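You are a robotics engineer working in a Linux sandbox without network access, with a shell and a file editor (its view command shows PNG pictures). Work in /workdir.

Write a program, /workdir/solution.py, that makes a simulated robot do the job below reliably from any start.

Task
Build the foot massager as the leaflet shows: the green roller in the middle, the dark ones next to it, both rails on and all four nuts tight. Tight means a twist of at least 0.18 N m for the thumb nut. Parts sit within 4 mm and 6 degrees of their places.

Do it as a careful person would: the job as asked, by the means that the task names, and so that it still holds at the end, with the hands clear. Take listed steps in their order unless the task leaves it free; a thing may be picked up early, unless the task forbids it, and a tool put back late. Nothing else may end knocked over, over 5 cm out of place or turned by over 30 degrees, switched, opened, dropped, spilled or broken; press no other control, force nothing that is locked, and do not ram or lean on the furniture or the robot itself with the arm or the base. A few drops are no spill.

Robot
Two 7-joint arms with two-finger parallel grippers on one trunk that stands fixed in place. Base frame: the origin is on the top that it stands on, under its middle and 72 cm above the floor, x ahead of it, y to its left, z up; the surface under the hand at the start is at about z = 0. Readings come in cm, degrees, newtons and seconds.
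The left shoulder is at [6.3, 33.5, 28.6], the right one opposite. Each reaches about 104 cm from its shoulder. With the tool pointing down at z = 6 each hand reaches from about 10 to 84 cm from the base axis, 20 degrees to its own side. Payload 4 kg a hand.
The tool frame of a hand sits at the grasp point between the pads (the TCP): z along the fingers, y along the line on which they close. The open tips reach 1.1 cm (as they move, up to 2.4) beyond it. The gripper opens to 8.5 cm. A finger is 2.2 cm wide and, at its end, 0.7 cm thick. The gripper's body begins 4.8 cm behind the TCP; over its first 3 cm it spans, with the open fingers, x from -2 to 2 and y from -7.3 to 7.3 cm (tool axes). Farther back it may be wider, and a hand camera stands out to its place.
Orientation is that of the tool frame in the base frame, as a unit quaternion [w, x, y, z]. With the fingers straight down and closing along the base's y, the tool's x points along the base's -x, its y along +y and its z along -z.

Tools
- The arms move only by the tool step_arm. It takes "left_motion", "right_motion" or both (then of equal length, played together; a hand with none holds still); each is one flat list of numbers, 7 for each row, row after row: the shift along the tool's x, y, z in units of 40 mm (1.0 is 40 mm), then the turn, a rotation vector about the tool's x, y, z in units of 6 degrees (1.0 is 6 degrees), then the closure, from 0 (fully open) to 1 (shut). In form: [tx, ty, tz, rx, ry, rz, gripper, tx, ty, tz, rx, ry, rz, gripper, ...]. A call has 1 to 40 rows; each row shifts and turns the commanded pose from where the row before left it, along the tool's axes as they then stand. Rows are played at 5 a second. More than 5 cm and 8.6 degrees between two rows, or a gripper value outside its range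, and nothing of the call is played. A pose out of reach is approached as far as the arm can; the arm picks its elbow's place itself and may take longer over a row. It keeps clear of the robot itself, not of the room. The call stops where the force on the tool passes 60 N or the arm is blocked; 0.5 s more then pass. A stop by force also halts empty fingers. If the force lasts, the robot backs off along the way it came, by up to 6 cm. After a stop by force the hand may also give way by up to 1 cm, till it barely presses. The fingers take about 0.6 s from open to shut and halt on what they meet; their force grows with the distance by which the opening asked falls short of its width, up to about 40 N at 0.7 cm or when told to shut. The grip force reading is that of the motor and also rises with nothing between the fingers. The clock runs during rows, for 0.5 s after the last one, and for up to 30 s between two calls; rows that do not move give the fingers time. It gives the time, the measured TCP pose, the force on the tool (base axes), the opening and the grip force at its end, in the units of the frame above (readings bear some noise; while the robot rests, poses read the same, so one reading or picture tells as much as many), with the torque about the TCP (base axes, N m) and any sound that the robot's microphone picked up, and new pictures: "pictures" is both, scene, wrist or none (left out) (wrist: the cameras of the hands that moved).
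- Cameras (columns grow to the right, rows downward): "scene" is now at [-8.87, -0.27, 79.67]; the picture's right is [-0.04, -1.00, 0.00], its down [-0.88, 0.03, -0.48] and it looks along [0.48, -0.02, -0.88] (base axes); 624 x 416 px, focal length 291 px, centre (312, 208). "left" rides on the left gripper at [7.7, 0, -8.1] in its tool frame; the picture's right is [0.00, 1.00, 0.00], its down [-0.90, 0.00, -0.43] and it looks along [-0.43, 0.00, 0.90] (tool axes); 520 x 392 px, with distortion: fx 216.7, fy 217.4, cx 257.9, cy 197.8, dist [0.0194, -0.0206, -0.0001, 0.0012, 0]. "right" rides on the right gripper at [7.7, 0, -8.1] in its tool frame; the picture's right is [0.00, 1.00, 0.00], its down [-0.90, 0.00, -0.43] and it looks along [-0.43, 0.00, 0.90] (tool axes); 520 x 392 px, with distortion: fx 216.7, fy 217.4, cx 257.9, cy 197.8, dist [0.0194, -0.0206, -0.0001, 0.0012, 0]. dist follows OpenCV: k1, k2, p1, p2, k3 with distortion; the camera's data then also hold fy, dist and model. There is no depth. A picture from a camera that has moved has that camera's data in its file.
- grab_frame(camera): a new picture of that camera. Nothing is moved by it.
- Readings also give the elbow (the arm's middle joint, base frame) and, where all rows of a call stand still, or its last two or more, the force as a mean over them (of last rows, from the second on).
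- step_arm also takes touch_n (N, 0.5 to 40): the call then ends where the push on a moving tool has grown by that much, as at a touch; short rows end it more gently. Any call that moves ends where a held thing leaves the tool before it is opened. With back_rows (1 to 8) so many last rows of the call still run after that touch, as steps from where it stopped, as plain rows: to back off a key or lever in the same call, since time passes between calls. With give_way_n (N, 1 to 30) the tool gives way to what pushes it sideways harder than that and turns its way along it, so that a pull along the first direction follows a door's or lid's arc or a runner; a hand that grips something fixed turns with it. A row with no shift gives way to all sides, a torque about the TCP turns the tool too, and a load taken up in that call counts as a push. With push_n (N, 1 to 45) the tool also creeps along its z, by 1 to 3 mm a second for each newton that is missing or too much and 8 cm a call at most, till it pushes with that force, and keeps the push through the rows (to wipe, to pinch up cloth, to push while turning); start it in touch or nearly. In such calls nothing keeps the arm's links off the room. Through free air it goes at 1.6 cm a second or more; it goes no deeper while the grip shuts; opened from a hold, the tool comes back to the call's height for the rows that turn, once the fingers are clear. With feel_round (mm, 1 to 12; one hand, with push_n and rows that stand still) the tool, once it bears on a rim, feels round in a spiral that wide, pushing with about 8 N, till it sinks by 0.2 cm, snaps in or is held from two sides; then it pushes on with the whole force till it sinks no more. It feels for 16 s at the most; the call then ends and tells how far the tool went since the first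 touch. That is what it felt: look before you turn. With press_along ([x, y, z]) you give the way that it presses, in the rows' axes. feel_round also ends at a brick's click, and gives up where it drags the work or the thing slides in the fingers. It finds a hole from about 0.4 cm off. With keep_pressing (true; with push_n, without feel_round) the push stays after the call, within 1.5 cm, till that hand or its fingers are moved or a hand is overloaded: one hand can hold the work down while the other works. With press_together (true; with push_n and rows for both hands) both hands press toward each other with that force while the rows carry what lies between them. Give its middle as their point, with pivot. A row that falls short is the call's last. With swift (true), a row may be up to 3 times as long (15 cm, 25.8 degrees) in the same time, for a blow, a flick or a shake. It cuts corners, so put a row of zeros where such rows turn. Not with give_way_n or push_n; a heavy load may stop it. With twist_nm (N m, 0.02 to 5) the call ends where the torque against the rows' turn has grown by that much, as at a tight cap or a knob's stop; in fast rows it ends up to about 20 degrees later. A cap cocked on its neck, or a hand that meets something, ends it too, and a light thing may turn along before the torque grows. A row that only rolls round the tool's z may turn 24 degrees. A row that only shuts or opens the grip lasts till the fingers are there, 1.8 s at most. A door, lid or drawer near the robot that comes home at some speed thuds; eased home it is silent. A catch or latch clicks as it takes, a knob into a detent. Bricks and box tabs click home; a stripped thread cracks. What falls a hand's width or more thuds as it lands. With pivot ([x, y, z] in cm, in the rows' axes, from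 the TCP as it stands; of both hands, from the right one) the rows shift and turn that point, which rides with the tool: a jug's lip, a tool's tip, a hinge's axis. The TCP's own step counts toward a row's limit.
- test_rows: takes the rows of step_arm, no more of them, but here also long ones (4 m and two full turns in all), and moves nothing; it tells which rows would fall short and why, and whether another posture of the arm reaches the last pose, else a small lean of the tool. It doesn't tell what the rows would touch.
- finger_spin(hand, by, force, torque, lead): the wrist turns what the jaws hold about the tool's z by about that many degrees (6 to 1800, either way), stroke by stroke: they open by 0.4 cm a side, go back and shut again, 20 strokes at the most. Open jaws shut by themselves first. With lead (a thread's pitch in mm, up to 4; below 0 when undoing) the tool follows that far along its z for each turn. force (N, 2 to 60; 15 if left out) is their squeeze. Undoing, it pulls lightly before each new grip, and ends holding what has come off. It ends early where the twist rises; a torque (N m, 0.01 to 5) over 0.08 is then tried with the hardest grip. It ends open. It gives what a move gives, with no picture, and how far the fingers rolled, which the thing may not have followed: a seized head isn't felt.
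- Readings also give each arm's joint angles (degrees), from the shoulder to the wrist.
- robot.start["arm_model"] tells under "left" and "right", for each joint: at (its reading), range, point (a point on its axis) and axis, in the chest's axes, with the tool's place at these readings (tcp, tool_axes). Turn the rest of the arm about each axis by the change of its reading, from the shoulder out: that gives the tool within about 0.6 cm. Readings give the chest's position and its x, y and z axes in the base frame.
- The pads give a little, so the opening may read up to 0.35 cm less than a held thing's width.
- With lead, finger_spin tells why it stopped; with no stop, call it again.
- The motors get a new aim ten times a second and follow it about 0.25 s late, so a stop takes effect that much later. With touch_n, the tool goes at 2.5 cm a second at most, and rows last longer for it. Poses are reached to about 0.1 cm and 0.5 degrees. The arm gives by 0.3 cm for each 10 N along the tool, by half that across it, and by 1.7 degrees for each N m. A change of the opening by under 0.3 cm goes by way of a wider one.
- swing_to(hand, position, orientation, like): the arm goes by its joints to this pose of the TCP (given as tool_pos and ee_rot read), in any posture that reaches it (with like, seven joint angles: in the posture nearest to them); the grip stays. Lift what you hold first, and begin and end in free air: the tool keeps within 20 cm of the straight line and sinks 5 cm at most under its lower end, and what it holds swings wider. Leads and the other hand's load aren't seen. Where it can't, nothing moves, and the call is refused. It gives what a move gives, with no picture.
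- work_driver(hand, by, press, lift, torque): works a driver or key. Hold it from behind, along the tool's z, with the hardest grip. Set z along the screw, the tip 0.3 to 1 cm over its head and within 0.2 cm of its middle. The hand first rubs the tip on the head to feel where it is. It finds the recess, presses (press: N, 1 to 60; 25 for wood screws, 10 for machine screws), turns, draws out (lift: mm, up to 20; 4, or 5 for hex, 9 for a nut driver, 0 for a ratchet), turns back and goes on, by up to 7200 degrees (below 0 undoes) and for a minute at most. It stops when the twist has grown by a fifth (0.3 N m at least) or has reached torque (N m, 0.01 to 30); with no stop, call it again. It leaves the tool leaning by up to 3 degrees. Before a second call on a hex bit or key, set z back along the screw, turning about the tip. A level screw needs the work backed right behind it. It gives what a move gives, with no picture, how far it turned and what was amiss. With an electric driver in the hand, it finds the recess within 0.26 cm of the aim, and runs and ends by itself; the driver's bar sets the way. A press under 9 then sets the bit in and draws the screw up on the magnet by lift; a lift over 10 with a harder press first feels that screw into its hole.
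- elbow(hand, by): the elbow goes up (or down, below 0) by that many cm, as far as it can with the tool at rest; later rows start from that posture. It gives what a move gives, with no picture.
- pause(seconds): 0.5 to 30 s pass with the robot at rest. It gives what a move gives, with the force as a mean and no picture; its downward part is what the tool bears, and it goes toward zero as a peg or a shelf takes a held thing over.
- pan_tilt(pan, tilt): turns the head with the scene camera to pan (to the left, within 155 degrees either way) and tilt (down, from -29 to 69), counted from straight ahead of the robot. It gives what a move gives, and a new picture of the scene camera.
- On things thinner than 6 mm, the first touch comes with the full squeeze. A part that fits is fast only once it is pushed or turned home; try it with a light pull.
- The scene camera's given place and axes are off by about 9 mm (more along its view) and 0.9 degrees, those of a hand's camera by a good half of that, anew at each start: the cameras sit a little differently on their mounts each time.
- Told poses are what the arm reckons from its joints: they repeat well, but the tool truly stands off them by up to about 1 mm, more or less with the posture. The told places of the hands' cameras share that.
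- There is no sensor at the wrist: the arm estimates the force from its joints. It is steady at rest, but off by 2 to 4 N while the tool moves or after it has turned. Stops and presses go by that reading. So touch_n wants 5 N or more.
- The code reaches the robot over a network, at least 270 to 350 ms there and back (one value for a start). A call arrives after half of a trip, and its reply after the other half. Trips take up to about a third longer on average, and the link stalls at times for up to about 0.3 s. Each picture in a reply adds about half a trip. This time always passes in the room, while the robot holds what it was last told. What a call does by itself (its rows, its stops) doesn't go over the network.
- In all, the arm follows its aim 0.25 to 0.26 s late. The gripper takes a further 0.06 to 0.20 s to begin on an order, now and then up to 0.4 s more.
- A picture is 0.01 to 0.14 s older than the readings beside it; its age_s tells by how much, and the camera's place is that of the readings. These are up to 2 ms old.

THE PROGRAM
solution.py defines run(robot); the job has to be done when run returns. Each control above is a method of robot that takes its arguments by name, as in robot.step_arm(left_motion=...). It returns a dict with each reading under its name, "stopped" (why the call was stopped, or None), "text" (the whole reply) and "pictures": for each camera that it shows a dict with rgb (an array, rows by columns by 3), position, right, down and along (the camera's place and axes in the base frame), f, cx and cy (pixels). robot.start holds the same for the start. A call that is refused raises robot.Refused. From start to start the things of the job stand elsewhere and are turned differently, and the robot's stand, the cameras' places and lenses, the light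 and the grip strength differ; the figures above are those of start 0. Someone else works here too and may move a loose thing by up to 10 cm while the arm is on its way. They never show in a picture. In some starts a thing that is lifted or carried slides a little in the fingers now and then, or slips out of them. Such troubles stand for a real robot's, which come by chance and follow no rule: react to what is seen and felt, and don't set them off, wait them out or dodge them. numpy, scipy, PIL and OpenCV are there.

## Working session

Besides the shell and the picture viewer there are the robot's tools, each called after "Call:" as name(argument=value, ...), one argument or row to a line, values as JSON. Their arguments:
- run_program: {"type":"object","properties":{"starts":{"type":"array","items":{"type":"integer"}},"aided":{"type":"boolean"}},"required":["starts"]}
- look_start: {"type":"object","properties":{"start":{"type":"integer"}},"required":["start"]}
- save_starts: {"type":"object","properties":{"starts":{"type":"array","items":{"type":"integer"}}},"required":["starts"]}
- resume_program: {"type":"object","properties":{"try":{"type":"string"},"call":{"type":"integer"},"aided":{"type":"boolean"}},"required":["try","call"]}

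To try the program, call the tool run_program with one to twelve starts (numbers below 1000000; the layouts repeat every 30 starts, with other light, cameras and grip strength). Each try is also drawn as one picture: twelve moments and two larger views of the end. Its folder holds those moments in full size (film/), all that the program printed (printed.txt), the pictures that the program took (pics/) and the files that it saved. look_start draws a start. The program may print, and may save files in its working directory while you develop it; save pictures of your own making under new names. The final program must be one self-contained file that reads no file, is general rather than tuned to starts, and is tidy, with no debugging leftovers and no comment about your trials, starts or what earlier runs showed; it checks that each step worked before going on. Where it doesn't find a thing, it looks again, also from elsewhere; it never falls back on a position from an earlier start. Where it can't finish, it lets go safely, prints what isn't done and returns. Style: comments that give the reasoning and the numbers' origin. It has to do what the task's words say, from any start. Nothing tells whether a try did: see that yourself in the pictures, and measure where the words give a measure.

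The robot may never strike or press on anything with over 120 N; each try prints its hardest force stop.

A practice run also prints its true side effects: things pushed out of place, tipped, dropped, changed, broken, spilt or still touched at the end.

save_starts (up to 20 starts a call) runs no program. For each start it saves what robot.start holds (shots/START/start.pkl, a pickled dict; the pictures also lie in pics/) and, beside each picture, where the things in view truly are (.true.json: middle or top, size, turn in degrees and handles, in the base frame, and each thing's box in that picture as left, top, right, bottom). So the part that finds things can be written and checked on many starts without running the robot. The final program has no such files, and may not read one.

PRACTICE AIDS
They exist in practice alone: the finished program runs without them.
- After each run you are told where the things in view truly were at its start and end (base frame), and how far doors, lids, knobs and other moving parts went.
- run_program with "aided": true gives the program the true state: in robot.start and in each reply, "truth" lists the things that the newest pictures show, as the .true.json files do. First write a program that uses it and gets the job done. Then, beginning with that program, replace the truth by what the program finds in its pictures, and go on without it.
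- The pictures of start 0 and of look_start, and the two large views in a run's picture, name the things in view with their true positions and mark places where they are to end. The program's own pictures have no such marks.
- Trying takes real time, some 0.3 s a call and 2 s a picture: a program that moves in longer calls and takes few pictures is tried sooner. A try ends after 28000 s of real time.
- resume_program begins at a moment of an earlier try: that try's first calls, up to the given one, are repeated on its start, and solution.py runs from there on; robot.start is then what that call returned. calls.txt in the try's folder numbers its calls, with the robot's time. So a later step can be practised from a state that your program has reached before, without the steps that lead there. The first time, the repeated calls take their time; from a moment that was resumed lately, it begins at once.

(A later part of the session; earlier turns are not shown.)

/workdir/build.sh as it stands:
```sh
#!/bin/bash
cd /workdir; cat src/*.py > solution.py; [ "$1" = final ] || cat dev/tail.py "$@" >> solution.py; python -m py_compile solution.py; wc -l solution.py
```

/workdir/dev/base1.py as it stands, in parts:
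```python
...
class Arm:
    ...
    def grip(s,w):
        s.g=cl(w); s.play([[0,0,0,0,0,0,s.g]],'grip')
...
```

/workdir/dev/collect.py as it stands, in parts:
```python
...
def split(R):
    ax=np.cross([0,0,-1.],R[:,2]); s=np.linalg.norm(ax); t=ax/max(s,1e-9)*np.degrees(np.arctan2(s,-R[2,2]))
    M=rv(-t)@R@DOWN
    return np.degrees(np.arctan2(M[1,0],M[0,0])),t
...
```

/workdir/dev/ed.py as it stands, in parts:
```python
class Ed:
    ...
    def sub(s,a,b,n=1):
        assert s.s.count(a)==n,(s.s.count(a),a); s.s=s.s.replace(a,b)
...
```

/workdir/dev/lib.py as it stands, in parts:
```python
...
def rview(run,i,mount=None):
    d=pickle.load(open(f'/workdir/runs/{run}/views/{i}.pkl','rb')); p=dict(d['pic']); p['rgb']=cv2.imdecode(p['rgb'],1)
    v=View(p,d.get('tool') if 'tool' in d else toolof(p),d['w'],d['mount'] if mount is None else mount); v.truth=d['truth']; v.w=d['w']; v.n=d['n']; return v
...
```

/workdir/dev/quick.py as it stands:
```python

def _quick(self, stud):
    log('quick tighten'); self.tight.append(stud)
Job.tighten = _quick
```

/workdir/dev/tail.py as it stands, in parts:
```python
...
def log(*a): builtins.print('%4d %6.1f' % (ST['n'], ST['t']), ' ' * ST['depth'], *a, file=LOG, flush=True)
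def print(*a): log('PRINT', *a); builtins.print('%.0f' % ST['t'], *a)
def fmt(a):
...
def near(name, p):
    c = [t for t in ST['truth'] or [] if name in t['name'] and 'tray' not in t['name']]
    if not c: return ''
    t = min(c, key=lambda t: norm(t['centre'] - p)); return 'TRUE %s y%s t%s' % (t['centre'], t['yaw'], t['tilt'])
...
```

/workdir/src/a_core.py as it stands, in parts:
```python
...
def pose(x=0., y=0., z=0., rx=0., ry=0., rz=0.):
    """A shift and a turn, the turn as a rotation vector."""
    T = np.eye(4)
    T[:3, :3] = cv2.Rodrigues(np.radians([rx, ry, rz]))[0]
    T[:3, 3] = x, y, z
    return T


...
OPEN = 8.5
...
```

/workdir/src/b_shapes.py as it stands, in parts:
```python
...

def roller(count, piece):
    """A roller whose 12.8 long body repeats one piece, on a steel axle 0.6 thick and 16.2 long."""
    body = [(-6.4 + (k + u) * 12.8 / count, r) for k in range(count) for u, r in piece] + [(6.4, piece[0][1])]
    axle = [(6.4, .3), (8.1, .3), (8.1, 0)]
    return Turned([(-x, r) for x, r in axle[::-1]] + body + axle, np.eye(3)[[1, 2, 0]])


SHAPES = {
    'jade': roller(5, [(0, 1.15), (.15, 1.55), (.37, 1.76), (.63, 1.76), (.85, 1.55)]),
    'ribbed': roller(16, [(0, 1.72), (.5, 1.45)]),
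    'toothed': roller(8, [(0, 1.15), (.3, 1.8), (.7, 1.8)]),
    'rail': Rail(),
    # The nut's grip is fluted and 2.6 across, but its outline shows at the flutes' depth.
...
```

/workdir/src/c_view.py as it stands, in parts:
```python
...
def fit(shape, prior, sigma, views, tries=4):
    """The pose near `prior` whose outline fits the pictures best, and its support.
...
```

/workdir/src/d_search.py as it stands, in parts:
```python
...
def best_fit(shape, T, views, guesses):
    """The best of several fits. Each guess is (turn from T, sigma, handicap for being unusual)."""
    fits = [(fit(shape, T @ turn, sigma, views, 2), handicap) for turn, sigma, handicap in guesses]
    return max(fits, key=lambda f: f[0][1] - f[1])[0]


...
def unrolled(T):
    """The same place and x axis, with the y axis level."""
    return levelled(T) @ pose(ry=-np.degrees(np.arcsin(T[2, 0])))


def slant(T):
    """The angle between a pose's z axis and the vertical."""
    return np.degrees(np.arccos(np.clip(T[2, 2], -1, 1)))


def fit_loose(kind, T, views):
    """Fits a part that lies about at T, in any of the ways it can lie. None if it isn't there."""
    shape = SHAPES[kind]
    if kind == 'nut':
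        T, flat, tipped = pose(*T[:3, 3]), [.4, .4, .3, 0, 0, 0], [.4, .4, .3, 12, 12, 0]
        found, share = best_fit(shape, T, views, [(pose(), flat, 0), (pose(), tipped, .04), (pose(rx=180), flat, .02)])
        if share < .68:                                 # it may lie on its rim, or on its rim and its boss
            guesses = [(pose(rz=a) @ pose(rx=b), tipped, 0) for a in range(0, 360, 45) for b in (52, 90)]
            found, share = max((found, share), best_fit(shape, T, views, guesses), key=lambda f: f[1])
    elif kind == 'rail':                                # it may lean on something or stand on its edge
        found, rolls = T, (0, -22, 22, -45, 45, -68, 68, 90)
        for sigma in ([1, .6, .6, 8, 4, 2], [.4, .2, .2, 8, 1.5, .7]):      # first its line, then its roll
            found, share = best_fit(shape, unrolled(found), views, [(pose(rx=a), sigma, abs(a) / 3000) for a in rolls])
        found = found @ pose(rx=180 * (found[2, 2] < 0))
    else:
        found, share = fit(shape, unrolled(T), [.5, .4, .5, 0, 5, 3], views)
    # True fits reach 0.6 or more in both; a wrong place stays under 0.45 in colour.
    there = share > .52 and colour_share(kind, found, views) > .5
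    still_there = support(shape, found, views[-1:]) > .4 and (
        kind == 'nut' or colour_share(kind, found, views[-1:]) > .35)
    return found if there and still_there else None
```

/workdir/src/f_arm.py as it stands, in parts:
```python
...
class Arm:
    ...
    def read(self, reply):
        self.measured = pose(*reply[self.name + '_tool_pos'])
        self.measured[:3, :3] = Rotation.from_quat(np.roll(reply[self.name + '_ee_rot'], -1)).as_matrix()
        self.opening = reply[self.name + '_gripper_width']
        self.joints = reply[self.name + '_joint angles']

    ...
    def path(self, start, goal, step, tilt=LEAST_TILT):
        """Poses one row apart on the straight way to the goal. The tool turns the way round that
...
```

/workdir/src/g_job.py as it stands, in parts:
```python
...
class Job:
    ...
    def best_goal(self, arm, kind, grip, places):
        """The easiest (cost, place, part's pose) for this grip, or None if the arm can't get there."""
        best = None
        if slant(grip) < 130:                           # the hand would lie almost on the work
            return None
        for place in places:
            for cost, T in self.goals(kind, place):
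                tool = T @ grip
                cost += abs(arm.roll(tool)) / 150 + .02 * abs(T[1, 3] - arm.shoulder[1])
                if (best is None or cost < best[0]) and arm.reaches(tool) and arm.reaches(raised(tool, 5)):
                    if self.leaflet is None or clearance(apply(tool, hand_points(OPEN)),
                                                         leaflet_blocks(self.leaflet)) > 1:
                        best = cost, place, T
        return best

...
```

View /workdir/v/a.png

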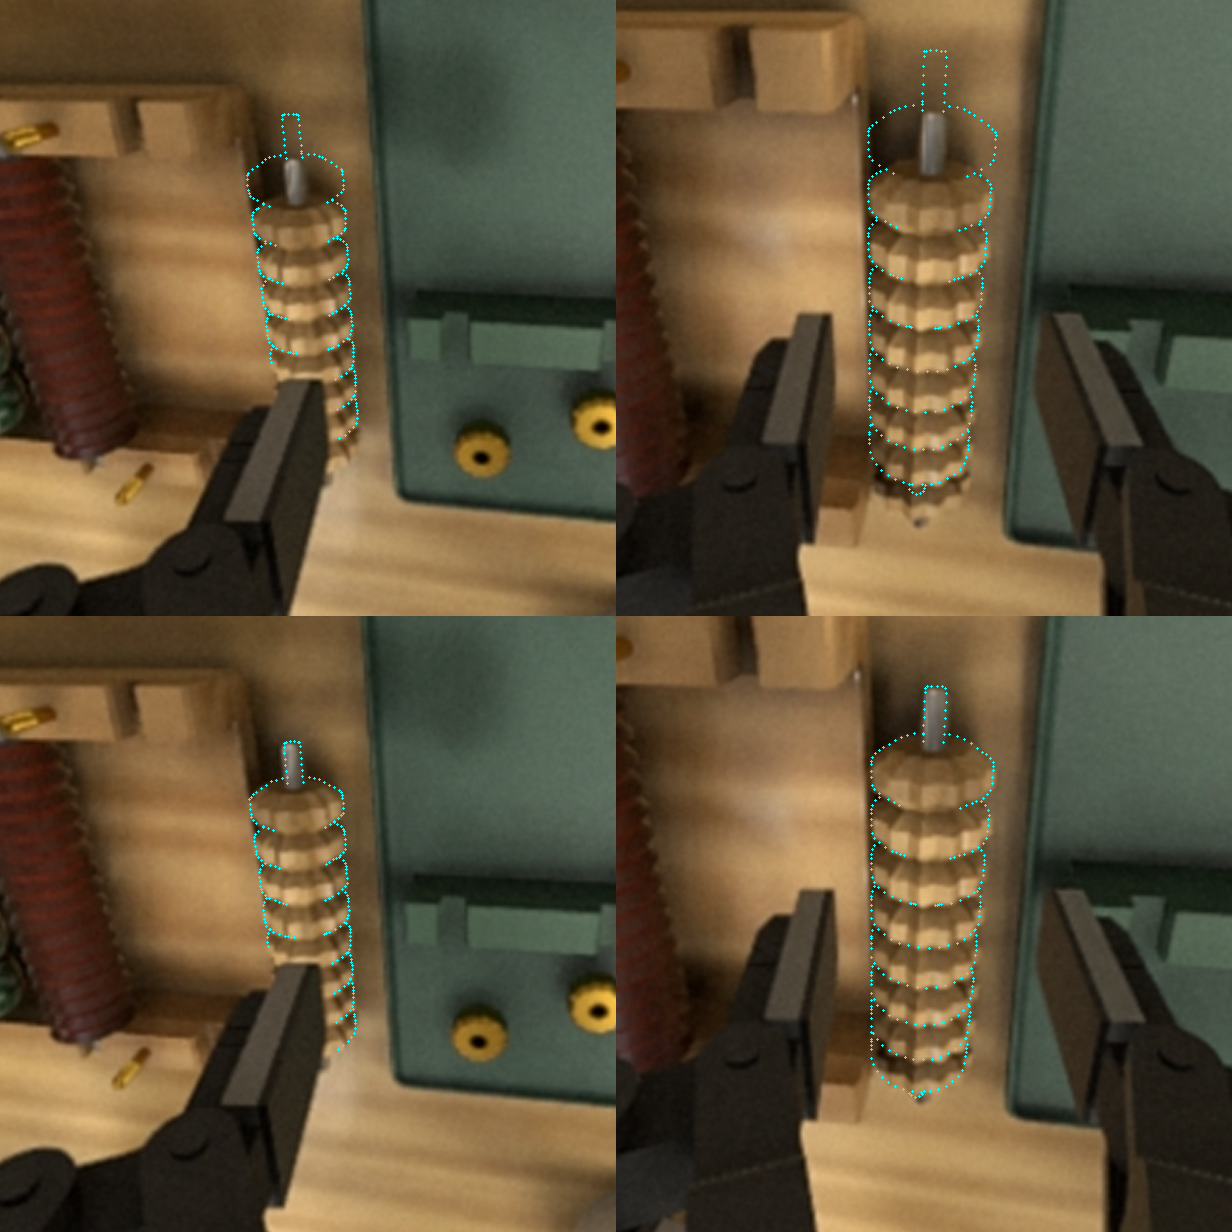

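```bash
cd /workdir && python - <<'E'
import sys; sys.path.insert(0,'dev')
from ed import Ed
with Ed('src/b_shapes.py') as e:
    e.sub("def roller(count, piece):","PIECES = {'jade': 5, 'ribbed': 16, 'toothed': 8}       # beads, ribs or wheels on a roller\n\n\ndef roller(count, piece):")
    e.sub("roller(5, [","roller(PIECES['jade'], [");e.sub("roller(16, [","roller(PIECES['ribbed'], [");e.sub("roller(8, [","roller(PIECES['toothed'], [")
with Ed('src/d_search.py') as e:
    e.sub("""        found, share = fit(shape, unrolled(T), [.5, .4, .5, 0, 5, 3], views)
""","""        found, share = fit(shape, unrolled(T), [.5, .4, .5, 0, 5, 3], views)
        # A fit that is off by a whole piece matches everywhere but at the ends.
        guesses = [(pose(x=k * 12.8 / PIECES[kind]), [.1, .1, .2, 0, 1, .7], 0) for k in range(-2, 3)]
        found, share = best_fit(shape, found, views, guesses)
""")
with Ed('src/g_job.py') as e:
    e.sub("""        if slant(grip) < 130:                           # the hand would lie almost on the work
            return None
""","""        if slant(grip) < 130:                           # the hand would lie almost on the work
            return None
        if kind in PIECES and abs(grip[0, 3]) > 5:      # the fingers would land on a wall
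            return None
""")
E
cat > /tmp/t7.py <<'E'
exec(open('/workdir/dev/lib.py').read())
import re; cv2.setNumThreads(1)
for f in sorted(glob.glob('/workdir/runs/0[12][09]_start*/log.txt'))[int(sys.argv[1])::2]:
    run=f.split('/')[-2]; out=[]
    for l in open(f):
        m=re.search(r'fit_loose \[(jade|ribbed|toothed) \[([v0-9 ]+)\]\] -> <(\S+) (\S+) (\S+) h(\S+) .* TRUE (\[.*\]) y',l)
        if m and len(m[2].split())==2:
            kind=m[1]; views=[rview(run,int(x[1:])) for x in m[2].split()]; c=eval(m[7]); T=pose(*c,rz=float(m[6])); sh=SHAPES[kind]
            T,_=fit(sh,T,[.1,.1,.2,0,5,1],views,1)
            s=[fit(sh,T@pose(x=k*12.8/PIECES[kind]),[.1,.1,.2,0,1,.7],views,1)[1] for k in (-1,0,1)]
            out.append('%s%+.2f'%(kind[0],s[1]-max(s[0],s[2])))
    print(run,*out,flush=True)
E
(python /tmp/t7.py 0 > /tmp/o1 & python /tmp/t7.py 1 > /tmp/o2; wait); cat /tmp/o1 /tmp/o2
```

```text
019_start32 j+0.10 r+0.10 r+0.06 t+0.11 t+0.13
019_start35 j+0.12 r+0.06 r+0.07 t+0.10 t+0.10
019_start45 j+0.11 r+0.09 r+0.07 t+0.13 t+0.08
019_start49 j+0.12 r+0.06 r+0.06 t+0.12 t+0.10
019_start56 j+0.12 r+0.08 r+0.06 t+0.10 t+0.12
020_start64 j+0.14 r+0.06 r+0.04 t+0.11 t+0.08
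020_start77 j+0.11 r+0.08 r+0.06 t+0.11 t+0.08
020_start82 j+0.11 r+0.07 r+0.07 t+0.12 t+0.10
020_start88 j+0.13 r+0.04 r+0.04 t+0.05 t+0.08 t+0.07
019_start34 j+0.16 r+0.08 r+0.08 t+0.10 t+0.12
019_start38 j+0.17 r+0.09 r+0.07 t+0.12 t+0.13
019_start47 j+0.13 r+0.09 r+0.08 t+0.13 t+0.11
019_start54 j+0.11 r+0.08 r+0.06 t+0.09 t+0.12
019_start57 j+0.12 r+0.05 r+0.05 t+0.08 t+0.10
020_start75 j+0.15 r+0.05 r+0.05 t+0.08 t+0.12
020_start79 j+0.10 r+0.05 r+0.06 t+0.11 t+0.08
020_start87 j+0.14 r+0.09 r+0.06 t+0.12 t+0.09
020_start89 j+0.16 r+0.05 r+0.05 t+0.08 t+0.10
```

```bash
cd /workdir && cat > dev/drop.py <<'E'

# practice only: lets a carried part fall now and then, to exercise the recovery
DROP = {'p': {'jade': .25, 'ribbed': .25, 'toothed': .3, 'rail': .45, 'nut': .4}, 'rng': None, 'last': -99, 'count': collections.Counter()}
_play = Job.play
def _dropping(self, rows, look=False, **options):
    if DROP['rng'] is None: DROP['rng'] = np.random.default_rng(int(abs(self.robot.start['pictures']['scene']['f']) * 1000))
    rng, arm = DROP['rng'], next(iter(rows)); own = rows[arm]
    stack = [f.name for f in traceback.extract_stack()]
    if arm.load and 'travel' in stack and 'line_up' in stack and len(own) > 10 and not DROP['count'][arm.load] > (arm.load == 'nut') and rng.random() < DROP['p'][arm.load]:
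        r = int(len(own) * (rng.uniform(.6, .95) if rng.random() < .6 else rng.uniform(.1, .6)))
        wide = 1 - (arm.opening + 1.5) / OPEN; DROP['count'][arm.load] += 1
        rows = {arm: own[:r] + [row[:6] + [wide] for row in own[r:r + 2]] + [[0.] * 6 + [wide]] * 3 + [[0.] * 6 + [1.]] * 5}
        log('INJECT', arm.load, r, len(own)); kind = arm.load
        try: return _play(self, rows, True)
        finally: log('FELL', fmt(arm.measured), near({'jade': 'jade', 'ribbed': 'ribbed', 'toothed': 'toothed'}.get(kind, kind), arm.measured[:3, 3]))
    return _play(self, rows, look, **options)
Job.play = _dropping
E
./build.sh dev/quick.py dev/drop.py
```

```text
1672 solution.py
```

Call:
run_program(
  starts=[69,70,72,73,74,76,78,80],
  aided=true,
)

```text
start 69: the program ran to its end; ended at 1425 s after 350 calls; force stops 0; side effects: none; picture: runs/021_start69/film.png
truly, at the start (base frame, cm): massager frame middle [28.5, 0.0, 3.5], turned -90.0 degrees; ribbed roller middle [35.0, 34.4, 2.9], turned -90.0 degrees; toothed roller middle [35.0, 28.2, 2.9], turned -90.0 degrees; ribbed roller middle [35.0, 22.0, 2.9], turned -90.0 degrees; cover rail middle [31.0, 41.5, 2.2], turned 0.0 degrees; toothed roller middle [35.0, -22.0, 2.9], turned -90.0 degrees; jade roller middle [35.0, -28.2, 2.9], turned -90.0 degrees; cover rail middle [36.6, -35.3, 1.3], turned 179.0 degrees; thumb nut middle [21.0, 23.0, 1.4], turned -90.0 degrees; thumb nut middle [21.0, 31.0, 1.4], turned -90.0 degrees; thumb nut middle [26.9, -17.0, 0.9], turned 141.0 degrees; thumb nut middle [20.7, -25.8, 1.4], turned 79.0 degrees; odds and ends drawer middle [62.7, -13.8, 30.4], slid to 0.0 (shut 0.0, open 9.0); spare batteries drawer middle [62.7, -13.8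, 37.0], slid to 0.0 (shut 0.0, open 9.0); rubber bands drawer middle [62.7, -4.6, 30.4], slid to 0.0 (shut 0.0, open 9.0); flat batteries drawer middle [62.7, 13.8, 30.4], slid to 0.0 (shut 0.0, open 9.0)
truly, at the end (base frame, cm): massager frame middle [28.5, 0.0, 3.5], turned -90.0 degrees; ribbed roller middle [28.6, 5.6, 4.0], turned -90.0 degrees; toothed roller middle [28.6, 11.2, 4.0], turned -90.0 degrees; ribbed roller middle [28.6, -5.6, 4.0], turned -90.0 degrees; cover rail middle [13.1, -0.2, 0.5], turned -90.0 degrees; toothed roller middle [28.6, -11.2, 4.0], turned -90.0 degrees; jade roller middle [28.6, 0.0, 4.0], turned -90.0 degrees; cover rail middle [36.0, 0.0, 5.3], turned -90.0 degrees; thumb nut middle [21.0, 23.0, 1.4], turned -90.0 degrees; thumb nut middle [21.0, 31.0, 1.4], turned -90.0 degrees; thumb nut middle [26.9, -17.0, 0.9], turned 141.0 degrees; thumb nut middle [20.7, -25.8, 1.4], turned 79.0 degrees; flat batteries drawer middle [62.7, 13.8, 30.4], slid to 0.0 (shut 0.0, open 9.0); odds and ends drawer middle [62.7, -13.8, 30.4], slid to 0.0 (shut 0.0, open 9.0); coat buttons drawer middle [62.7, 13.8, 37.0], slid to 0.0 (shut 0.0, open 9.0); spare batteries drawer middle [62.7, -13.8, 37.0], slid to 0.0 (shut 0.0, open 9.0)
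truly, parts that move: odds and ends drawer slides from 0 (shut) to 90 (open) mm: 0 at the start, 0 to 0 on the way, 0 at the end; spare batteries drawer slides from 0 (shut) to 90 (open) mm: 0 at the start, 0 to 0 on the way, 0 at the end; rubber bands drawer slides from 0 (shut) to 90 (open) mm: 0 at the start, 0 to 0 on the way, 0 at the end; flat batteries drawer slides from 0 (shut) to 90 (open) mm: 0 at the start, 0 to 0 on the way, 0 at the end; coat buttons drawer slides from 0 (shut) to 90 (open) mm: 0 at the start, 0 to 0 on the way, 0 at the end; spare pegs drawer slides from 0 (shut) to 90 (open) mm: 0 at the start, 0 to 0 on the way, 0 at the end
187 Trying again: the ribbed slipped out of the fingers.
365 Trying again: the rail slipped out of the fingers.
480 Trying again: the rail does not go onto its studs.
526 Trying again: the rail is not where it seemed to be.
564 Trying again: the rail is not where it seemed to be.
764 Trying again: the rail is not where it seemed to be.
806 Trying again: the rail is not where it seemed to be.
883 Trying again: the left arm stopped: out of reach.
973 Trying again: the right arm stopped: out of reach.
1068 Trying again: the left arm stopped: out of reach.
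1127 Trying again: the rail is not where it seemed to be.
1196 Trying again: the left arm stopped: out of reach.
1294 Trying again: the right arm stopped: out of reach.
1357 Trying again: the rail is not where it seemed to be.
1412 Trying again: the rail is not where it seemed to be.
1425 Not done: put on a rail; see that the rail lies flat; put on and tighten a nut; put on and tighten a nut; put on and tighten a nut; put on and tighten a nut.

start 70: the program ran to its end; ended at 73 s after 17 calls; force stops 0; side effects: none; picture: runs/021_start70/film.png
truly, at the start (base frame, cm): massager frame middle [27.1, -1.6, 3.5], turned -103.0 degrees; ribbed roller middle [35.0, 34.4, 2.9], turned -90.0 degrees; toothed roller middle [35.0, 28.2, 2.9], turned -90.0 degrees; ribbed roller middle [35.0, 22.0, 2.9], turned -90.0 degrees; cover rail middle [31.0, 41.5, 2.2], turned 0.0 degrees; toothed roller middle [35.0, -22.0, 2.9], turned -90.0 degrees; jade roller middle [35.0, -28.2, 2.9], turned -90.0 degrees; cover rail middle [28.7, -50.9, 1.1], turned 34.0 degrees; thumb nut middle [21.0, 23.0, 1.4], turned -90.0 degrees; thumb nut middle [21.0, 31.0, 1.4], turned -90.0 degrees; thumb nut middle [21.0, -23.0, 1.4], turned -90.0 degrees; thumb nut middle [24.6, -35.3, 1.4], turned 13.0 degrees; odds and ends drawer middle [62.7, -13.8, 30.4], slid to 0.0 (shut 0.0, open 9.0); spare batteries drawer middle [62.7, -13.8, 37.0], slid to 0.0 (shut 0.0, open 9.0); rubber bands drawer middle [62.7, -4.6, 30.4], slid to 0.0 (shut 0.0, open 9.0); hose washers drawer middle [62.7, -4.6, 37.0], slid to 0.0 (shut 0.0, open 9.0)
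truly, at the end (base frame, cm): massager frame middle [27.1, -1.6, 3.5], turned -103.0 degrees; ribbed roller middle [35.0, 34.4, 2.9], turned -90.0 degrees; toothed roller middle [35.0, 28.2, 2.9], turned -90.0 degrees; ribbed roller middle [35.0, 22.0, 2.9], turned -90.0 degrees; cover rail middle [31.0, 41.5, 2.2], turned 0.0 degrees; toothed roller middle [35.0, -22.0, 2.9], turned -90.0 degrees; jade roller middle [35.0, -28.2, 2.9], turned -90.0 degrees; thumb nut middle [21.0, 23.0, 1.4], turned -90.0 degrees; thumb nut middle [21.0, 31.0, 1.4], turned -90.0 degrees; thumb nut middle [21.0, -23.0, 1.4], turned -90.0 degrees; thumb nut middle [24.6, -35.3, 1.4], turned 13.0 degrees; flat batteries drawer middle [62.7, 13.8, 30.4], slid to 0.0 (shut 0.0, open 9.0); coat buttons drawer middle [62.7, 13.8, 37.0], slid to 0.0 (shut 0.0, open 9.0); spare pegs drawer middle [62.7, 4.6, 30.4], slid to 0.0 (shut 0.0, open 9.0); tap washers drawer middle [62.7, 4.6, 37.0], slid to 0.0 (shut 0.0, open 9.0); green roller tray middle [31.0, 31.5, 1.6], turned -90.0 degrees
truly, parts that move: odds and ends drawer slides from 0 (shut) to 90 (open) mm: 0 at the start, 0 to 0 on the way, 0 at the end; spare batteries drawer slides from 0 (shut) to 90 (open) mm: 0 at the start, 0 to 0 on the way, 0 at the end; rubber bands drawer slides from 0 (shut) to 90 (open) mm: 0 at the start, 0 to 0 on the way, 0 at the end; hose washers drawer slides from 0 (shut) to 90 (open) mm: 0 at the start, 0 to 0 on the way, 0 at the end; flat batteries drawer slides from 0 (shut) to 90 (open) mm: 0 at the start, 0 to 0 on the way, 0 at the end; coat buttons drawer slides from 0 (shut) to 90 (open) mm: 0 at the start, 0 to 0 on the way, 0 at the end; spare pegs drawer slides from 0 (shut) to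 90 (open) mm: 0 at the start, 0 to 0 on the way, 0 at the end; tap washers drawer slides from 0 (shut) to 90 (open) mm: 0 at the start, 0 to 0 on the way, 0 at the end
70 Giving up: the left camera could not be calibrated.
73 Not done: put in a jade roller; put in a ribbed roller; put in a ribbed roller; put in a toothed roller; put in a toothed roller; put on a rail; see that the rail lies flat; put on a rail; see that the rail lies flat; put on and tighten a nut; put on and tighten a nut; put on and tighten a nut; put on and tighten a nut.

start 72: the program ran to its end; ended at 769 s after 277 calls; force stops 0; side effects: none; picture: runs/021_start72/film.png
truly, at the start (base frame, cm): massager frame middle [31.4, -6.4, 3.5], turned -80.0 degrees; ribbed roller middle [35.0, 29.4, 2.9], turned -90.0 degrees; toothed roller middle [35.0, 23.2, 2.9], turned -90.0 degrees; ribbed roller middle [35.0, 17.0, 2.9], turned -90.0 degrees; cover rail middle [31.0, 36.5, 2.2], turned 0.0 degrees; toothed roller middle [35.0, -27.0, 2.9], turned -90.0 degrees; jade roller middle [35.0, -33.2, 2.9], turned -90.0 degrees; cover rail middle [35.0, -52.0, 1.4], turned 66.0 degrees; thumb nut middle [21.0, 18.0, 1.4], turned -90.0 degrees; thumb nut middle [21.0, 26.0, 1.4], turned -90.0 degrees; thumb nut middle [23.7, -30.6, 1.4], turned -74.0 degrees; thumb nut middle [23.5, -36.8, 1.4], turned -171.0 degrees; odds and ends drawer middle [62.7, -18.8, 30.4], slid to 0.0 (shut 0.0, open 9.0); spare batteries drawer middle [62.7, -18.8, 37.0], slid to 0.0 (shut 0.0, open 9.0); flat batteries drawer middle [62.7, 8.8, 30.4], slid to 0.0 (shut 0.0, open 9.0); coat buttons drawer middle [62.7, 8.8, 37.0], slid to 0.0 (shut 0.0, open 9.0)
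truly, at the end (base frame, cm): massager frame middle [31.4, -6.5, 3.5], turned -80.0 degrees; ribbed roller middle [30.5, -1.0, 4.0], turned -80.0 degrees; toothed roller middle [29.5, 4.5, 4.0], turned -80.0 degrees; ribbed roller middle [32.4, -12.0, 4.0], turned -80.0 degrees; cover rail middle [38.7, -5.2, 5.3], turned -80.0 degrees; toothed roller middle [33.4, -17.5, 4.0], turned -80.0 degrees; jade roller middle [31.4, -6.5, 4.0], turned 100.0 degrees; cover rail middle [24.1, -7.7, 5.3], turned -80.0 degrees; thumb nut middle [40.1, -13.5, 7.2], turned -148.0 degrees; thumb nut middle [25.5, -16.0, 7.2], turned -58.0 degrees; thumb nut middle [37.2, 3.1, 7.2], turned -34.0 degrees; thumb nut middle [22.6, 0.5, 7.2], turned 57.0 degrees; flat batteries drawer middle [62.7, 8.8, 30.4], slid to 0.0 (shut 0.0, open 9.0); coat buttons drawer middle [62.7, 8.8, 37.0], slid to 0.0 (shut 0.0, open 9.0); odds and ends drawer middle [62.7, -18.8, 30.4], slid to 0.0 (shut 0.0, open 9.0); spare batteries drawer middle [62.7, -18.8, 37.0], slid to 0.0 (shut 0.0, open 9.0)
truly, parts that move: odds and ends drawer slides from 0 (shut) to 90 (open) mm: 0 at the start, 0 to 0 on the way, 0 at the end; spare batteries drawer slides from 0 (shut) to 90 (open) mm: 0 at the start, 0 to 0 on the way, 0 at the end; flat batteries drawer slides from 0 (shut) to 90 (open) mm: 0 at the start, 0 to 0 on the way, 0 at the end; coat buttons drawer slides from 0 (shut) to 90 (open) mm: 0 at the start, 0 to 0 on the way, 0 at the end; rubber bands drawer slides from 0 (shut) to 90 (open) mm: 0 at the start, 0 to 0 on the way, 0 at the end; spare pegs drawer slides from 0 (shut) to 90 (open) mm: 0 at the start, 0 to 0 on the way, 0 at the end; hose washers drawer slides from 0 (shut) to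 90 (open) mm: 0 at the start, 0 to 0 on the way, 0 at the end
77 Trying again: the jade slipped out of the fingers.
99 Trying again: the jade is not where it seemed to be.
446 Trying again: the rail slipped out of the fingers.
603 Trying again: the fingers did not close on the nut as they should.
638 Trying again: the nut slipped out of the fingers.
683 Trying again: the nut slipped out of the fingers.
768 The foot massager is built.

start 73: the program ran to its end; ended at 807 s after 269 calls; force stops 0; side effects: none; picture: runs/021_start73/film.png
truly, at the start (base frame, cm): massager frame middle [31.0, 4.9, 3.5], turned -97.0 degrees; ribbed roller middle [35.0, 39.4, 2.9], turned -90.0 degrees; toothed roller middle [35.0, 33.2, 2.9], turned -90.0 degrees; ribbed roller middle [35.0, 27.0, 2.9], turned -90.0 degrees; cover rail middle [31.0, 46.5, 2.2], turned 0.0 degrees; toothed roller middle [35.0, -17.0, 2.9], turned -90.0 degrees; jade roller middle [35.0, -23.2, 2.9], turned -90.0 degrees; cover rail middle [35.1, -41.2, 1.5], turned 34.0 degrees; thumb nut middle [21.0, 28.0, 1.4], turned -90.0 degrees; thumb nut middle [21.0, 36.0, 1.4], turned -90.0 degrees; thumb nut middle [21.1, -15.5, 1.4], turned 0.0 degrees; thumb nut middle [31.6, -29.3, 1.4], turned -18.0 degrees; hose washers drawer middle [62.7, 0.4, 37.0], slid to 0.0 (shut 0.0, open 9.0); spare batteries drawer middle [62.7, -8.8, 37.0], slid to 0.0 (shut 0.0, open 9.0); odds and ends drawer middle [62.7, -8.8, 30.4], slid to 0.0 (shut 0.0, open 9.0); tap washers drawer middle [62.7, 9.6, 37.0], slid to 0.0 (shut 0.0, open 9.0)
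truly, at the end (base frame, cm): massager frame middle [31.0, 4.9, 3.5], turned -97.0 degrees; ribbed roller middle [31.8, 10.4, 4.0], turned -97.0 degrees; toothed roller middle [32.4, 16.0, 4.0], turned 83.0 degrees; ribbed roller middle [30.4, -0.7, 4.0], turned -97.0 degrees; cover rail middle [38.4, 4.0, 5.3], turned -97.0 degrees; toothed roller middle [29.7, -6.3, 4.0], turned -97.0 degrees; jade roller middle [31.1, 4.9, 4.0], turned -97.0 degrees; cover rail middle [23.7, 5.9, 5.3], turned 83.0 degrees; thumb nut middle [37.3, -4.3, 7.2], turned -75.0 degrees; thumb nut middle [22.6, -2.5, 7.2], turned -119.0 degrees; thumb nut middle [24.7, 14.1, 7.2], turned 83.0 degrees; thumb nut middle [39.4, 12.3, 7.2], turned 16.0 degrees; odds and ends drawer middle [62.7, -8.8, 30.4], slid to 0.0 (shut 0.0, open 9.0); flat batteries drawer middle [62.7, 18.8, 30.4], slid to 0.0 (shut 0.0, open 9.0); spare batteries drawer middle [62.7, -8.8, 37.0], slid to 0.0 (shut 0.0, open 9.0); coat buttons drawer middle [62.7, 18.8, 37.0], slid to 0.0 (shut 0.0, open 9.0)
truly, parts that move: hose washers drawer slides from 0 (shut) to 90 (open) mm: 0 at the start, 0 to 0 on the way, 0 at the end; spare batteries drawer slides from 0 (shut) to 90 (open) mm: 0 at the start, 0 to 0 on the way, 0 at the end; odds and ends drawer slides from 0 (shut) to 90 (open) mm: 0 at the start, 0 to 0 on the way, 0 at the end; tap washers drawer slides from 0 (shut) to 90 (open) mm: 0 at the start, 0 to 0 on the way, 0 at the end; flat batteries drawer slides from 0 (shut) to 90 (open) mm: 0 at the start, 0 to 0 on the way, 0 at the end; coat buttons drawer slides from 0 (shut) to 90 (open) mm: 0 at the start, 0 to 0 on the way, 0 at the end; spare pegs drawer slides from 0 (shut) to 90 (open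) mm: 0 at the start, 0 to 0 on the way, 0 at the end
152 Trying again: the ribbed slipped out of the fingers.
218 Trying again: the fingers met something on their way to the ribbed.
259 Trying again: the ribbed is not where it seemed to be.
370 Trying again: the toothed slipped out of the fingers.
656 Trying again: the nut slipped out of the fingers.
807 The foot massager is built.

start 74: the program ran to its end; ended at 1542 s after 598 calls; force stops 0; side effects: none; picture: runs/021_start74/film.png
truly, at the start (base frame, cm): massager frame middle [36.9, 4.2, 3.5], turned -89.0 degrees; ribbed roller middle [40.0, 39.4, 2.9], turned -90.0 degrees; toothed roller middle [40.0, 33.2, 2.9], turned -90.0 degrees; ribbed roller middle [40.0, 27.0, 2.9], turned -90.0 degrees; cover rail middle [38.4, 46.0, 2.2], turned 2.0 degrees; toothed roller middle [40.0, -17.0, 2.9], turned -90.0 degrees; jade roller middle [40.0, -23.2, 2.9], turned -90.0 degrees; cover rail middle [40.7, -40.1, 1.5], turned 83.0 degrees; thumb nut middle [26.0, 28.0, 1.4], turned -90.0 degrees; thumb nut middle [26.0, 36.0, 1.4], turned -90.0 degrees; thumb nut middle [28.1, -16.8, 1.4], turned -36.0 degrees; thumb nut middle [26.5, -21.7, 1.4], turned -11.0 degrees; green roller tray middle [36.0, 36.5, 1.6], turned -90.0 degrees; rubber bands drawer middle [67.7, 0.4, 30.4], slid to 0.0 (shut 0.0, open 9.0); odds and ends drawer middle [67.7, -8.8, 30.4], slid to 0.0 (shut 0.0, open 9.0); hose washers drawer middle [67.7, 0.4, 37.0], slid to 0.0 (shut 0.0, open 9.0)
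truly, at the end (base frame, cm): massager frame middle [36.9, 4.1, 3.5], turned -89.0 degrees; ribbed roller middle [36.8, -1.5, 4.0], turned 91.0 degrees; toothed roller middle [36.6, 15.3, 4.0], turned -89.0 degrees; ribbed roller middle [36.7, 9.7, 4.0], turned -89.0 degrees; cover rail middle [42.6, 19.5, 4.6], turned -50.0 degrees; toothed roller middle [36.9, -7.1, 4.0], turned -89.0 degrees; jade roller middle [36.8, 4.1, 4.0], turned -89.0 degrees; cover rail middle [44.2, 4.3, 6.2], turned 91.0 degrees; thumb nut middle [26.0, 28.0, 1.4], turned -90.0 degrees; thumb nut middle [26.0, 36.0, 1.4], turned -90.0 degrees; thumb nut middle [28.1, -16.8, 1.4], turned -36.0 degrees; thumb nut middle [26.5, -21.7, 1.4], turned -11.0 degrees; flat batteries drawer middle [67.7, 18.8, 30.4], slid to 0.0 (shut 0.0, open 9.0); green roller tray middle [36.0, 36.5, 1.6], turned -90.0 degrees; green spares tray middle [36.0, -26.5, 1.6], turned -90.0 degrees; coat buttons drawer middle [67.7, 18.8, 37.0], slid to 0.0 (shut 0.0, open 9.0)
truly, parts that move: rubber bands drawer slides from 0 (shut) to 90 (open) mm: 0 at the start, 0 to 0 on the way, 0 at the end; odds and ends drawer slides from 0 (shut) to 90 (open) mm: 0 at the start, 0 to 0 on the way, 0 at the end; hose washers drawer slides from 0 (shut) to 90 (open) mm: 0 at the start, 0 to 0 on the way, 0 at the end; flat batteries drawer slides from 0 (shut) to 90 (open) mm: 0 at the start, 0 to 0 on the way, 0 at the end; coat buttons drawer slides from 0 (shut) to 90 (open) mm: 0 at the start, 0 to 0 on the way, 0 at the end; spare pegs drawer slides from 0 (shut) to 90 (open) mm: 0 at the start, 0 to 0 on the way, 0 at the end; spare batteries drawer slides from 0 (shut) to 90 (open) mm: 0 at the start, 0 to 0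 on the way, 0 at the end
164 Trying again: the ribbed slipped out of the fingers.
276 Trying again: the toothed slipped out of the fingers.
376 Trying again: the rail slipped out of the fingers.
411 Trying again: the fingers did not close on the rail as they should.
433 Trying again: the rail is not where it seemed to be.
619 Trying again: the left arm stopped: out of reach.
715 Trying again: the left arm stopped: out of reach.
811 Trying again: the left arm stopped: out of reach.
908 Trying again: the left arm stopped: out of reach.
1006 Trying again: the left arm stopped: out of reach.
1101 Trying again: the left arm stopped: out of reach.
1198 Trying again: the left arm stopped: out of reach.
1293 Trying again: the left arm stopped: out of reach.
1448 Trying again: a rail does not lie flat on its wall.
1542 Not done: see that the rail lies flat; put on a rail; see that the rail lies flat; put on and tighten a nut; put on and tighten a nut; put on and tighten a nut; put on and tighten a nut.

start 76: the program ran to its end; ended at 592 s after 233 calls; force stops 0; side effects: none; picture: runs/021_start76/film.png
truly, at the start (base frame, cm): massager frame middle [29.2, -0.5, 3.5], turned -96.0 degrees; ribbed roller middle [35.0, 34.4, 2.9], turned -90.0 degrees; toothed roller middle [35.0, 28.2, 2.9], turned -90.0 degrees; ribbed roller middle [35.0, 22.0, 2.9], turned -90.0 degrees; cover rail middle [31.0, 41.5, 2.2], turned 0.0 degrees; toothed roller middle [35.0, -22.0, 2.9], turned -90.0 degrees; jade roller middle [35.0, -28.2, 2.9], turned -90.0 degrees; cover rail middle [40.5, -42.1, 2.0], turned 43.0 degrees; thumb nut middle [21.0, 23.0, 1.4], turned -90.0 degrees; thumb nut middle [21.0, 31.0, 1.4], turned -90.0 degrees; thumb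 nut middle [21.2, -25.1, 1.4], turned -123.0 degrees; thumb nut middle [23.1, -38.1, 1.4], turned 164.0 degrees; odds and ends drawer middle [62.7, -13.8, 30.4], slid to 0.0 (shut 0.0, open 9.0); rubber bands drawer middle [62.7, -4.6, 30.4], slid to 0.0 (shut 0.0, open 9.0); rechargeable battery middle [59.2, 15.5, 31.5], turned 90.0 degrees; spare batteries drawer middle [62.7, -13.8, 37.0], slid to 0.0 (shut 0.0, open 9.0)
truly, at the end (base frame, cm): massager frame middle [29.2, -0.5, 3.5], turned -96.0 degrees; ribbed roller middle [29.9, 5.0, 4.0], turned -96.0 degrees; toothed roller middle [30.5, 10.6, 4.0], turned -96.0 degrees; ribbed roller middle [28.7, -6.1, 4.0], turned -96.0 degrees; cover rail middle [36.7, -1.3, 5.3], turned -96.0 degrees; toothed roller middle [28.1, -11.6, 4.0], turned -96.0 degrees; jade roller middle [29.3, -0.5, 4.0], turned -96.0 degrees; cover rail middle [21.9, 0.3, 5.3], turned 84.0 degrees; thumb nut middle [35.7, -9.6, 7.2], turned -162.0 degrees; thumb nut middle [22.7, 8.6, 7.2], turned -73.0 degrees; thumb nut middle [37.5, 7.1, 7.2], turned -55.0 degrees; thumb nut middle [21.0, -8.1, 7.2], turned -162.0 degrees; odds and ends drawer middle [62.7, -13.8, 30.4], slid to 0.0 (shut 0.0, open 9.0); flat batteries drawer middle [62.7, 13.8, 30.4], slid to 0.0 (shut 0.0, open 9.0); spare batteries drawer middle [62.7, -13.8, 37.0], slid to 0.0 (shut 0.0, open 9.0); coat buttons drawer middle [62.7, 13.8, 37.0], slid to 0.0 (shut 0.0, open 9.0)
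truly, parts that move: odds and ends drawer slides from 0 (shut) to 90 (open) mm: 0 at the start, 0 to 0 on the way, 0 at the end; rubber bands drawer slides from 0 (shut) to 90 (open) mm: 0 at the start, 0 to 0 on the way, 0 at the end; spare batteries drawer slides from 0 (shut) to 90 (open) mm: 0 at the start, 0 to 0 on the way, 0 at the end; flat batteries drawer slides from 0 (shut) to 90 (open) mm: 0 at the start, 0 to 0 on the way, 0 at the end; coat buttons drawer slides from 0 (shut) to 90 (open) mm: 0 at the start, 0 to 0 on the way, 0 at the end; spare pegs drawer slides from 0 (shut) to 90 (open) mm: 0 at the start, 0 to 0 on the way, 0 at the end; hose washers drawer slides from 0 (shut) to 90 (open) mm: 0 at the start, 0 to 0 on the way, 0 at the end
539 Trying again: the nut slipped out of the fingers.
591 The foot massager is built.

start 78: the program ran to its end; ended at 736 s after 266 calls; force stops 0; side effects: none; picture: runs/021_start78/film.png
truly, at the start (base frame, cm): massager frame middle [32.1, -0.1, 3.5], turned -92.0 degrees; ribbed roller middle [40.0, 34.4, 2.9], turned -90.0 degrees; toothed roller middle [40.0, 28.2, 2.9], turned -90.0 degrees; ribbed roller middle [40.0, 22.0, 2.9], turned -90.0 degrees; cover rail middle [36.0, 41.5, 2.2], turned 0.0 degrees; toothed roller middle [40.0, -22.0, 2.9], turned -90.0 degrees; jade roller middle [40.0, -28.2, 2.9], turned -90.0 degrees; cover rail middle [43.6, -42.1, 1.9], turned -25.0 degrees; thumb nut middle [25.1, 20.6, 1.4], turned -2.0 degrees; thumb nut middle [26.0, 31.0, 1.4], turned -90.0 degrees; thumb nut middle [19.3, -10.5, 0.9], turned 93.0 degrees; thumb nut middle [28.0, -23.6, 1.4], turned 115.0 degrees; odds and ends drawer middle [67.7, -13.8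, 30.4], slid to 0.0 (shut 0.0, open 9.0); rubber bands drawer middle [67.7, -4.6, 30.4], slid to 0.0 (shut 0.0, open 9.0); spare batteries drawer middle [67.7, -13.8, 37.0], slid to 0.0 (shut 0.0, open 9.0); foot massager leaflet middle [61.2, 1.2, 13.3], turned -91.0 degrees
truly, at the end (base frame, cm): massager frame middle [32.1, 0.1, 3.5], turned -91.0 degrees; ribbed roller middle [32.4, 5.7, 4.0], turned -91.0 degrees; toothed roller middle [31.9, -11.1, 4.0], turned -91.0 degrees; ribbed roller middle [32.1, -5.5, 4.0], turned -92.0 degrees; cover rail middle [39.6, -0.1, 5.3], turned -91.0 degrees; toothed roller middle [32.5, 11.3, 4.0], turned -92.0 degrees; jade roller middle [32.2, 0.1, 4.0], turned 89.0 degrees; cover rail middle [24.7, 0.3, 5.3], turned 89.0 degrees; thumb nut middle [39.3, -8.5, 7.2], turned -112.0 degrees; thumb nut middle [25.0, 8.6, 7.2], turned -92.0 degrees; thumb nut middle [39.7, 8.3, 7.2], turned 109.0 degrees; thumb nut middle [24.5, -8.2, 7.2], turned 89.0 degrees; green roller tray middle [36.0, 31.5, 1.6], turned -90.0 degrees; green spares tray middle [36.0, -31.4, 1.6], turned -90.0 degrees; flat batteries drawer middle [67.7, 13.8, 30.4], slid to 0.0 (shut 0.0, open 9.0); odds and ends drawer middle [67.7, -13.8, 30.4], slid to 0.0 (shut 0.0, open 9.0)
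truly, parts that move: odds and ends drawer slides from 0 (shut) to 90 (open) mm: 0 at the start, 0 to 0 on the way, 0 at the end; rubber bands drawer slides from 0 (shut) to 90 (open) mm: 0 at the start, 0 to 0 on the way, 0 at the end; spare batteries drawer slides from 0 (shut) to 90 (open) mm: 0 at the start, 0 to 0 on the way, 0 at the end; flat batteries drawer slides from 0 (shut) to 90 (open) mm: 0 at the start, 0 to 0 on the way, 0 at the end; coat buttons drawer slides from 0 (shut) to 90 (open) mm: 0 at the start, 0 to 0 on the way, 0 at the end; spare pegs drawer slides from 0 (shut) to 90 (open) mm: 0 at the start, 0 to 0 on the way, 0 at the end
76 Trying again: the jade slipped out of the fingers.
229 Trying again: the toothed slipped out of the fingers.
369 Trying again: the rail slipped out of the fingers.
644 Trying again: the nut slipped out of the fingers.
735 The foot massager is built.

start 80: the program ran to its end; ended at 685 s after 262 calls; force stops 0; side effects: none; picture: runs/021_start80/film.png
truly, at the start (base frame, cm): massager frame middle [28.5, 0.0, 3.5], turned -90.0 degrees; ribbed roller middle [35.0, 34.4, 2.9], turned -90.0 degrees; toothed roller middle [35.0, 28.2, 2.9], turned -90.0 degrees; ribbed roller middle [35.0, 22.0, 2.9], turned -90.0 degrees; cover rail middle [31.0, 41.5, 2.2], turned 0.0 degrees; toothed roller middle [35.0, -22.0, 2.9], turned -90.0 degrees; jade roller middle [35.0, -28.2, 2.9], turned -90.0 degrees; cover rail middle [39.6, -40.5, 2.0], turned 149.0 degrees; thumb nut middle [21.0, 23.0, 1.4], turned -90.0 degrees; thumb nut middle [21.0, 31.0, 1.4], turned -90.0 degrees; thumb nut middle [21.5, -16.9, 0.9], turned 44.0 degrees; thumb nut middle [23.0, -28.2, 1.4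], turned 110.0 degrees; flat batteries drawer middle [62.7, 13.8, 30.4], slid to 0.0 (shut 0.0, open 9.0); coat buttons drawer middle [62.7, 13.8, 37.0], slid to 0.0 (shut 0.0, open 9.0); rubber bands drawer middle [62.7, -4.6, 30.4], slid to 0.0 (shut 0.0, open 9.0); hose washers drawer middle [62.7, -4.6, 37.0], slid to 0.0 (shut 0.0, open 9.0)
truly, at the end (base frame, cm): massager frame middle [28.5, 0.0, 3.5], turned -90.0 degrees; ribbed roller middle [28.6, 5.6, 4.0], turned -90.0 degrees; toothed roller middle [28.6, 11.2, 4.0], turned -90.0 degrees; ribbed roller middle [28.6, -5.6, 4.0], turned -90.0 degrees; cover rail middle [36.0, -0.1, 5.3], turned -90.0 degrees; toothed roller middle [28.6, -11.2, 4.0], turned -90.0 degrees; jade roller middle [28.6, 0.0, 4.0], turned -90.0 degrees; cover rail middle [21.1, -0.1, 5.3], turned -90.0 degrees; thumb nut middle [21.1, -8.4, 7.2], turned -157.0 degrees; thumb nut middle [21.1, 8.4, 7.2], turned -68.0 degrees; thumb nut middle [35.9, -8.4, 7.2], turned 88.0 degrees; thumb nut middle [35.9, 8.4, 7.2], turned 128.0 degrees; flat batteries drawer middle [62.7, 13.8, 30.4], slid to 0.0 (shut 0.0, open 9.0); odds and ends drawer middle [62.7, -13.8, 30.4], slid to 0.0 (shut 0.0, open 9.0); coat buttons drawer middle [62.7, 13.8, 37.0], slid to 0.0 (shut 0.0, open 9.0); spare batteries drawer middle [62.7, -13.8, 37.0], slid to 0.0 (shut 0.0, open 9.0)
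truly, parts that move: flat batteries drawer slides from 0 (shut) to 90 (open) mm: 0 at the start, 0 to 0 on the way, 0 at the end; coat buttons drawer slides from 0 (shut) to 90 (open) mm: 0 at the start, 0 to 0 on the way, 0 at the end; rubber bands drawer slides from 0 (shut) to 90 (open) mm: 0 at the start, 0 to 0 on the way, 0 at the end; hose washers drawer slides from 0 (shut) to 90 (open) mm: 0 at the start, 0 to 0 on the way, 0 at the end; odds and ends drawer slides from 0 (shut) to 90 (open) mm: 0 at the start, 0 to 0 on the way, 0 at the end; spare batteries drawer slides from 0 (shut) to 90 (open) mm: 0 at the start, 0 to 0 on the way, 0 at the end; spare pegs drawer slides from 0 (shut) to 90 (open) mm: 0 at the start, 0 to 0 on the way, 0 at the end
412 Trying again: the rail slipped out of the fingers.
492 Trying again: the nut slipped out of the fingers.
601 Trying again: the nut slipped out of the fingers.
684 The foot massager is built.
```

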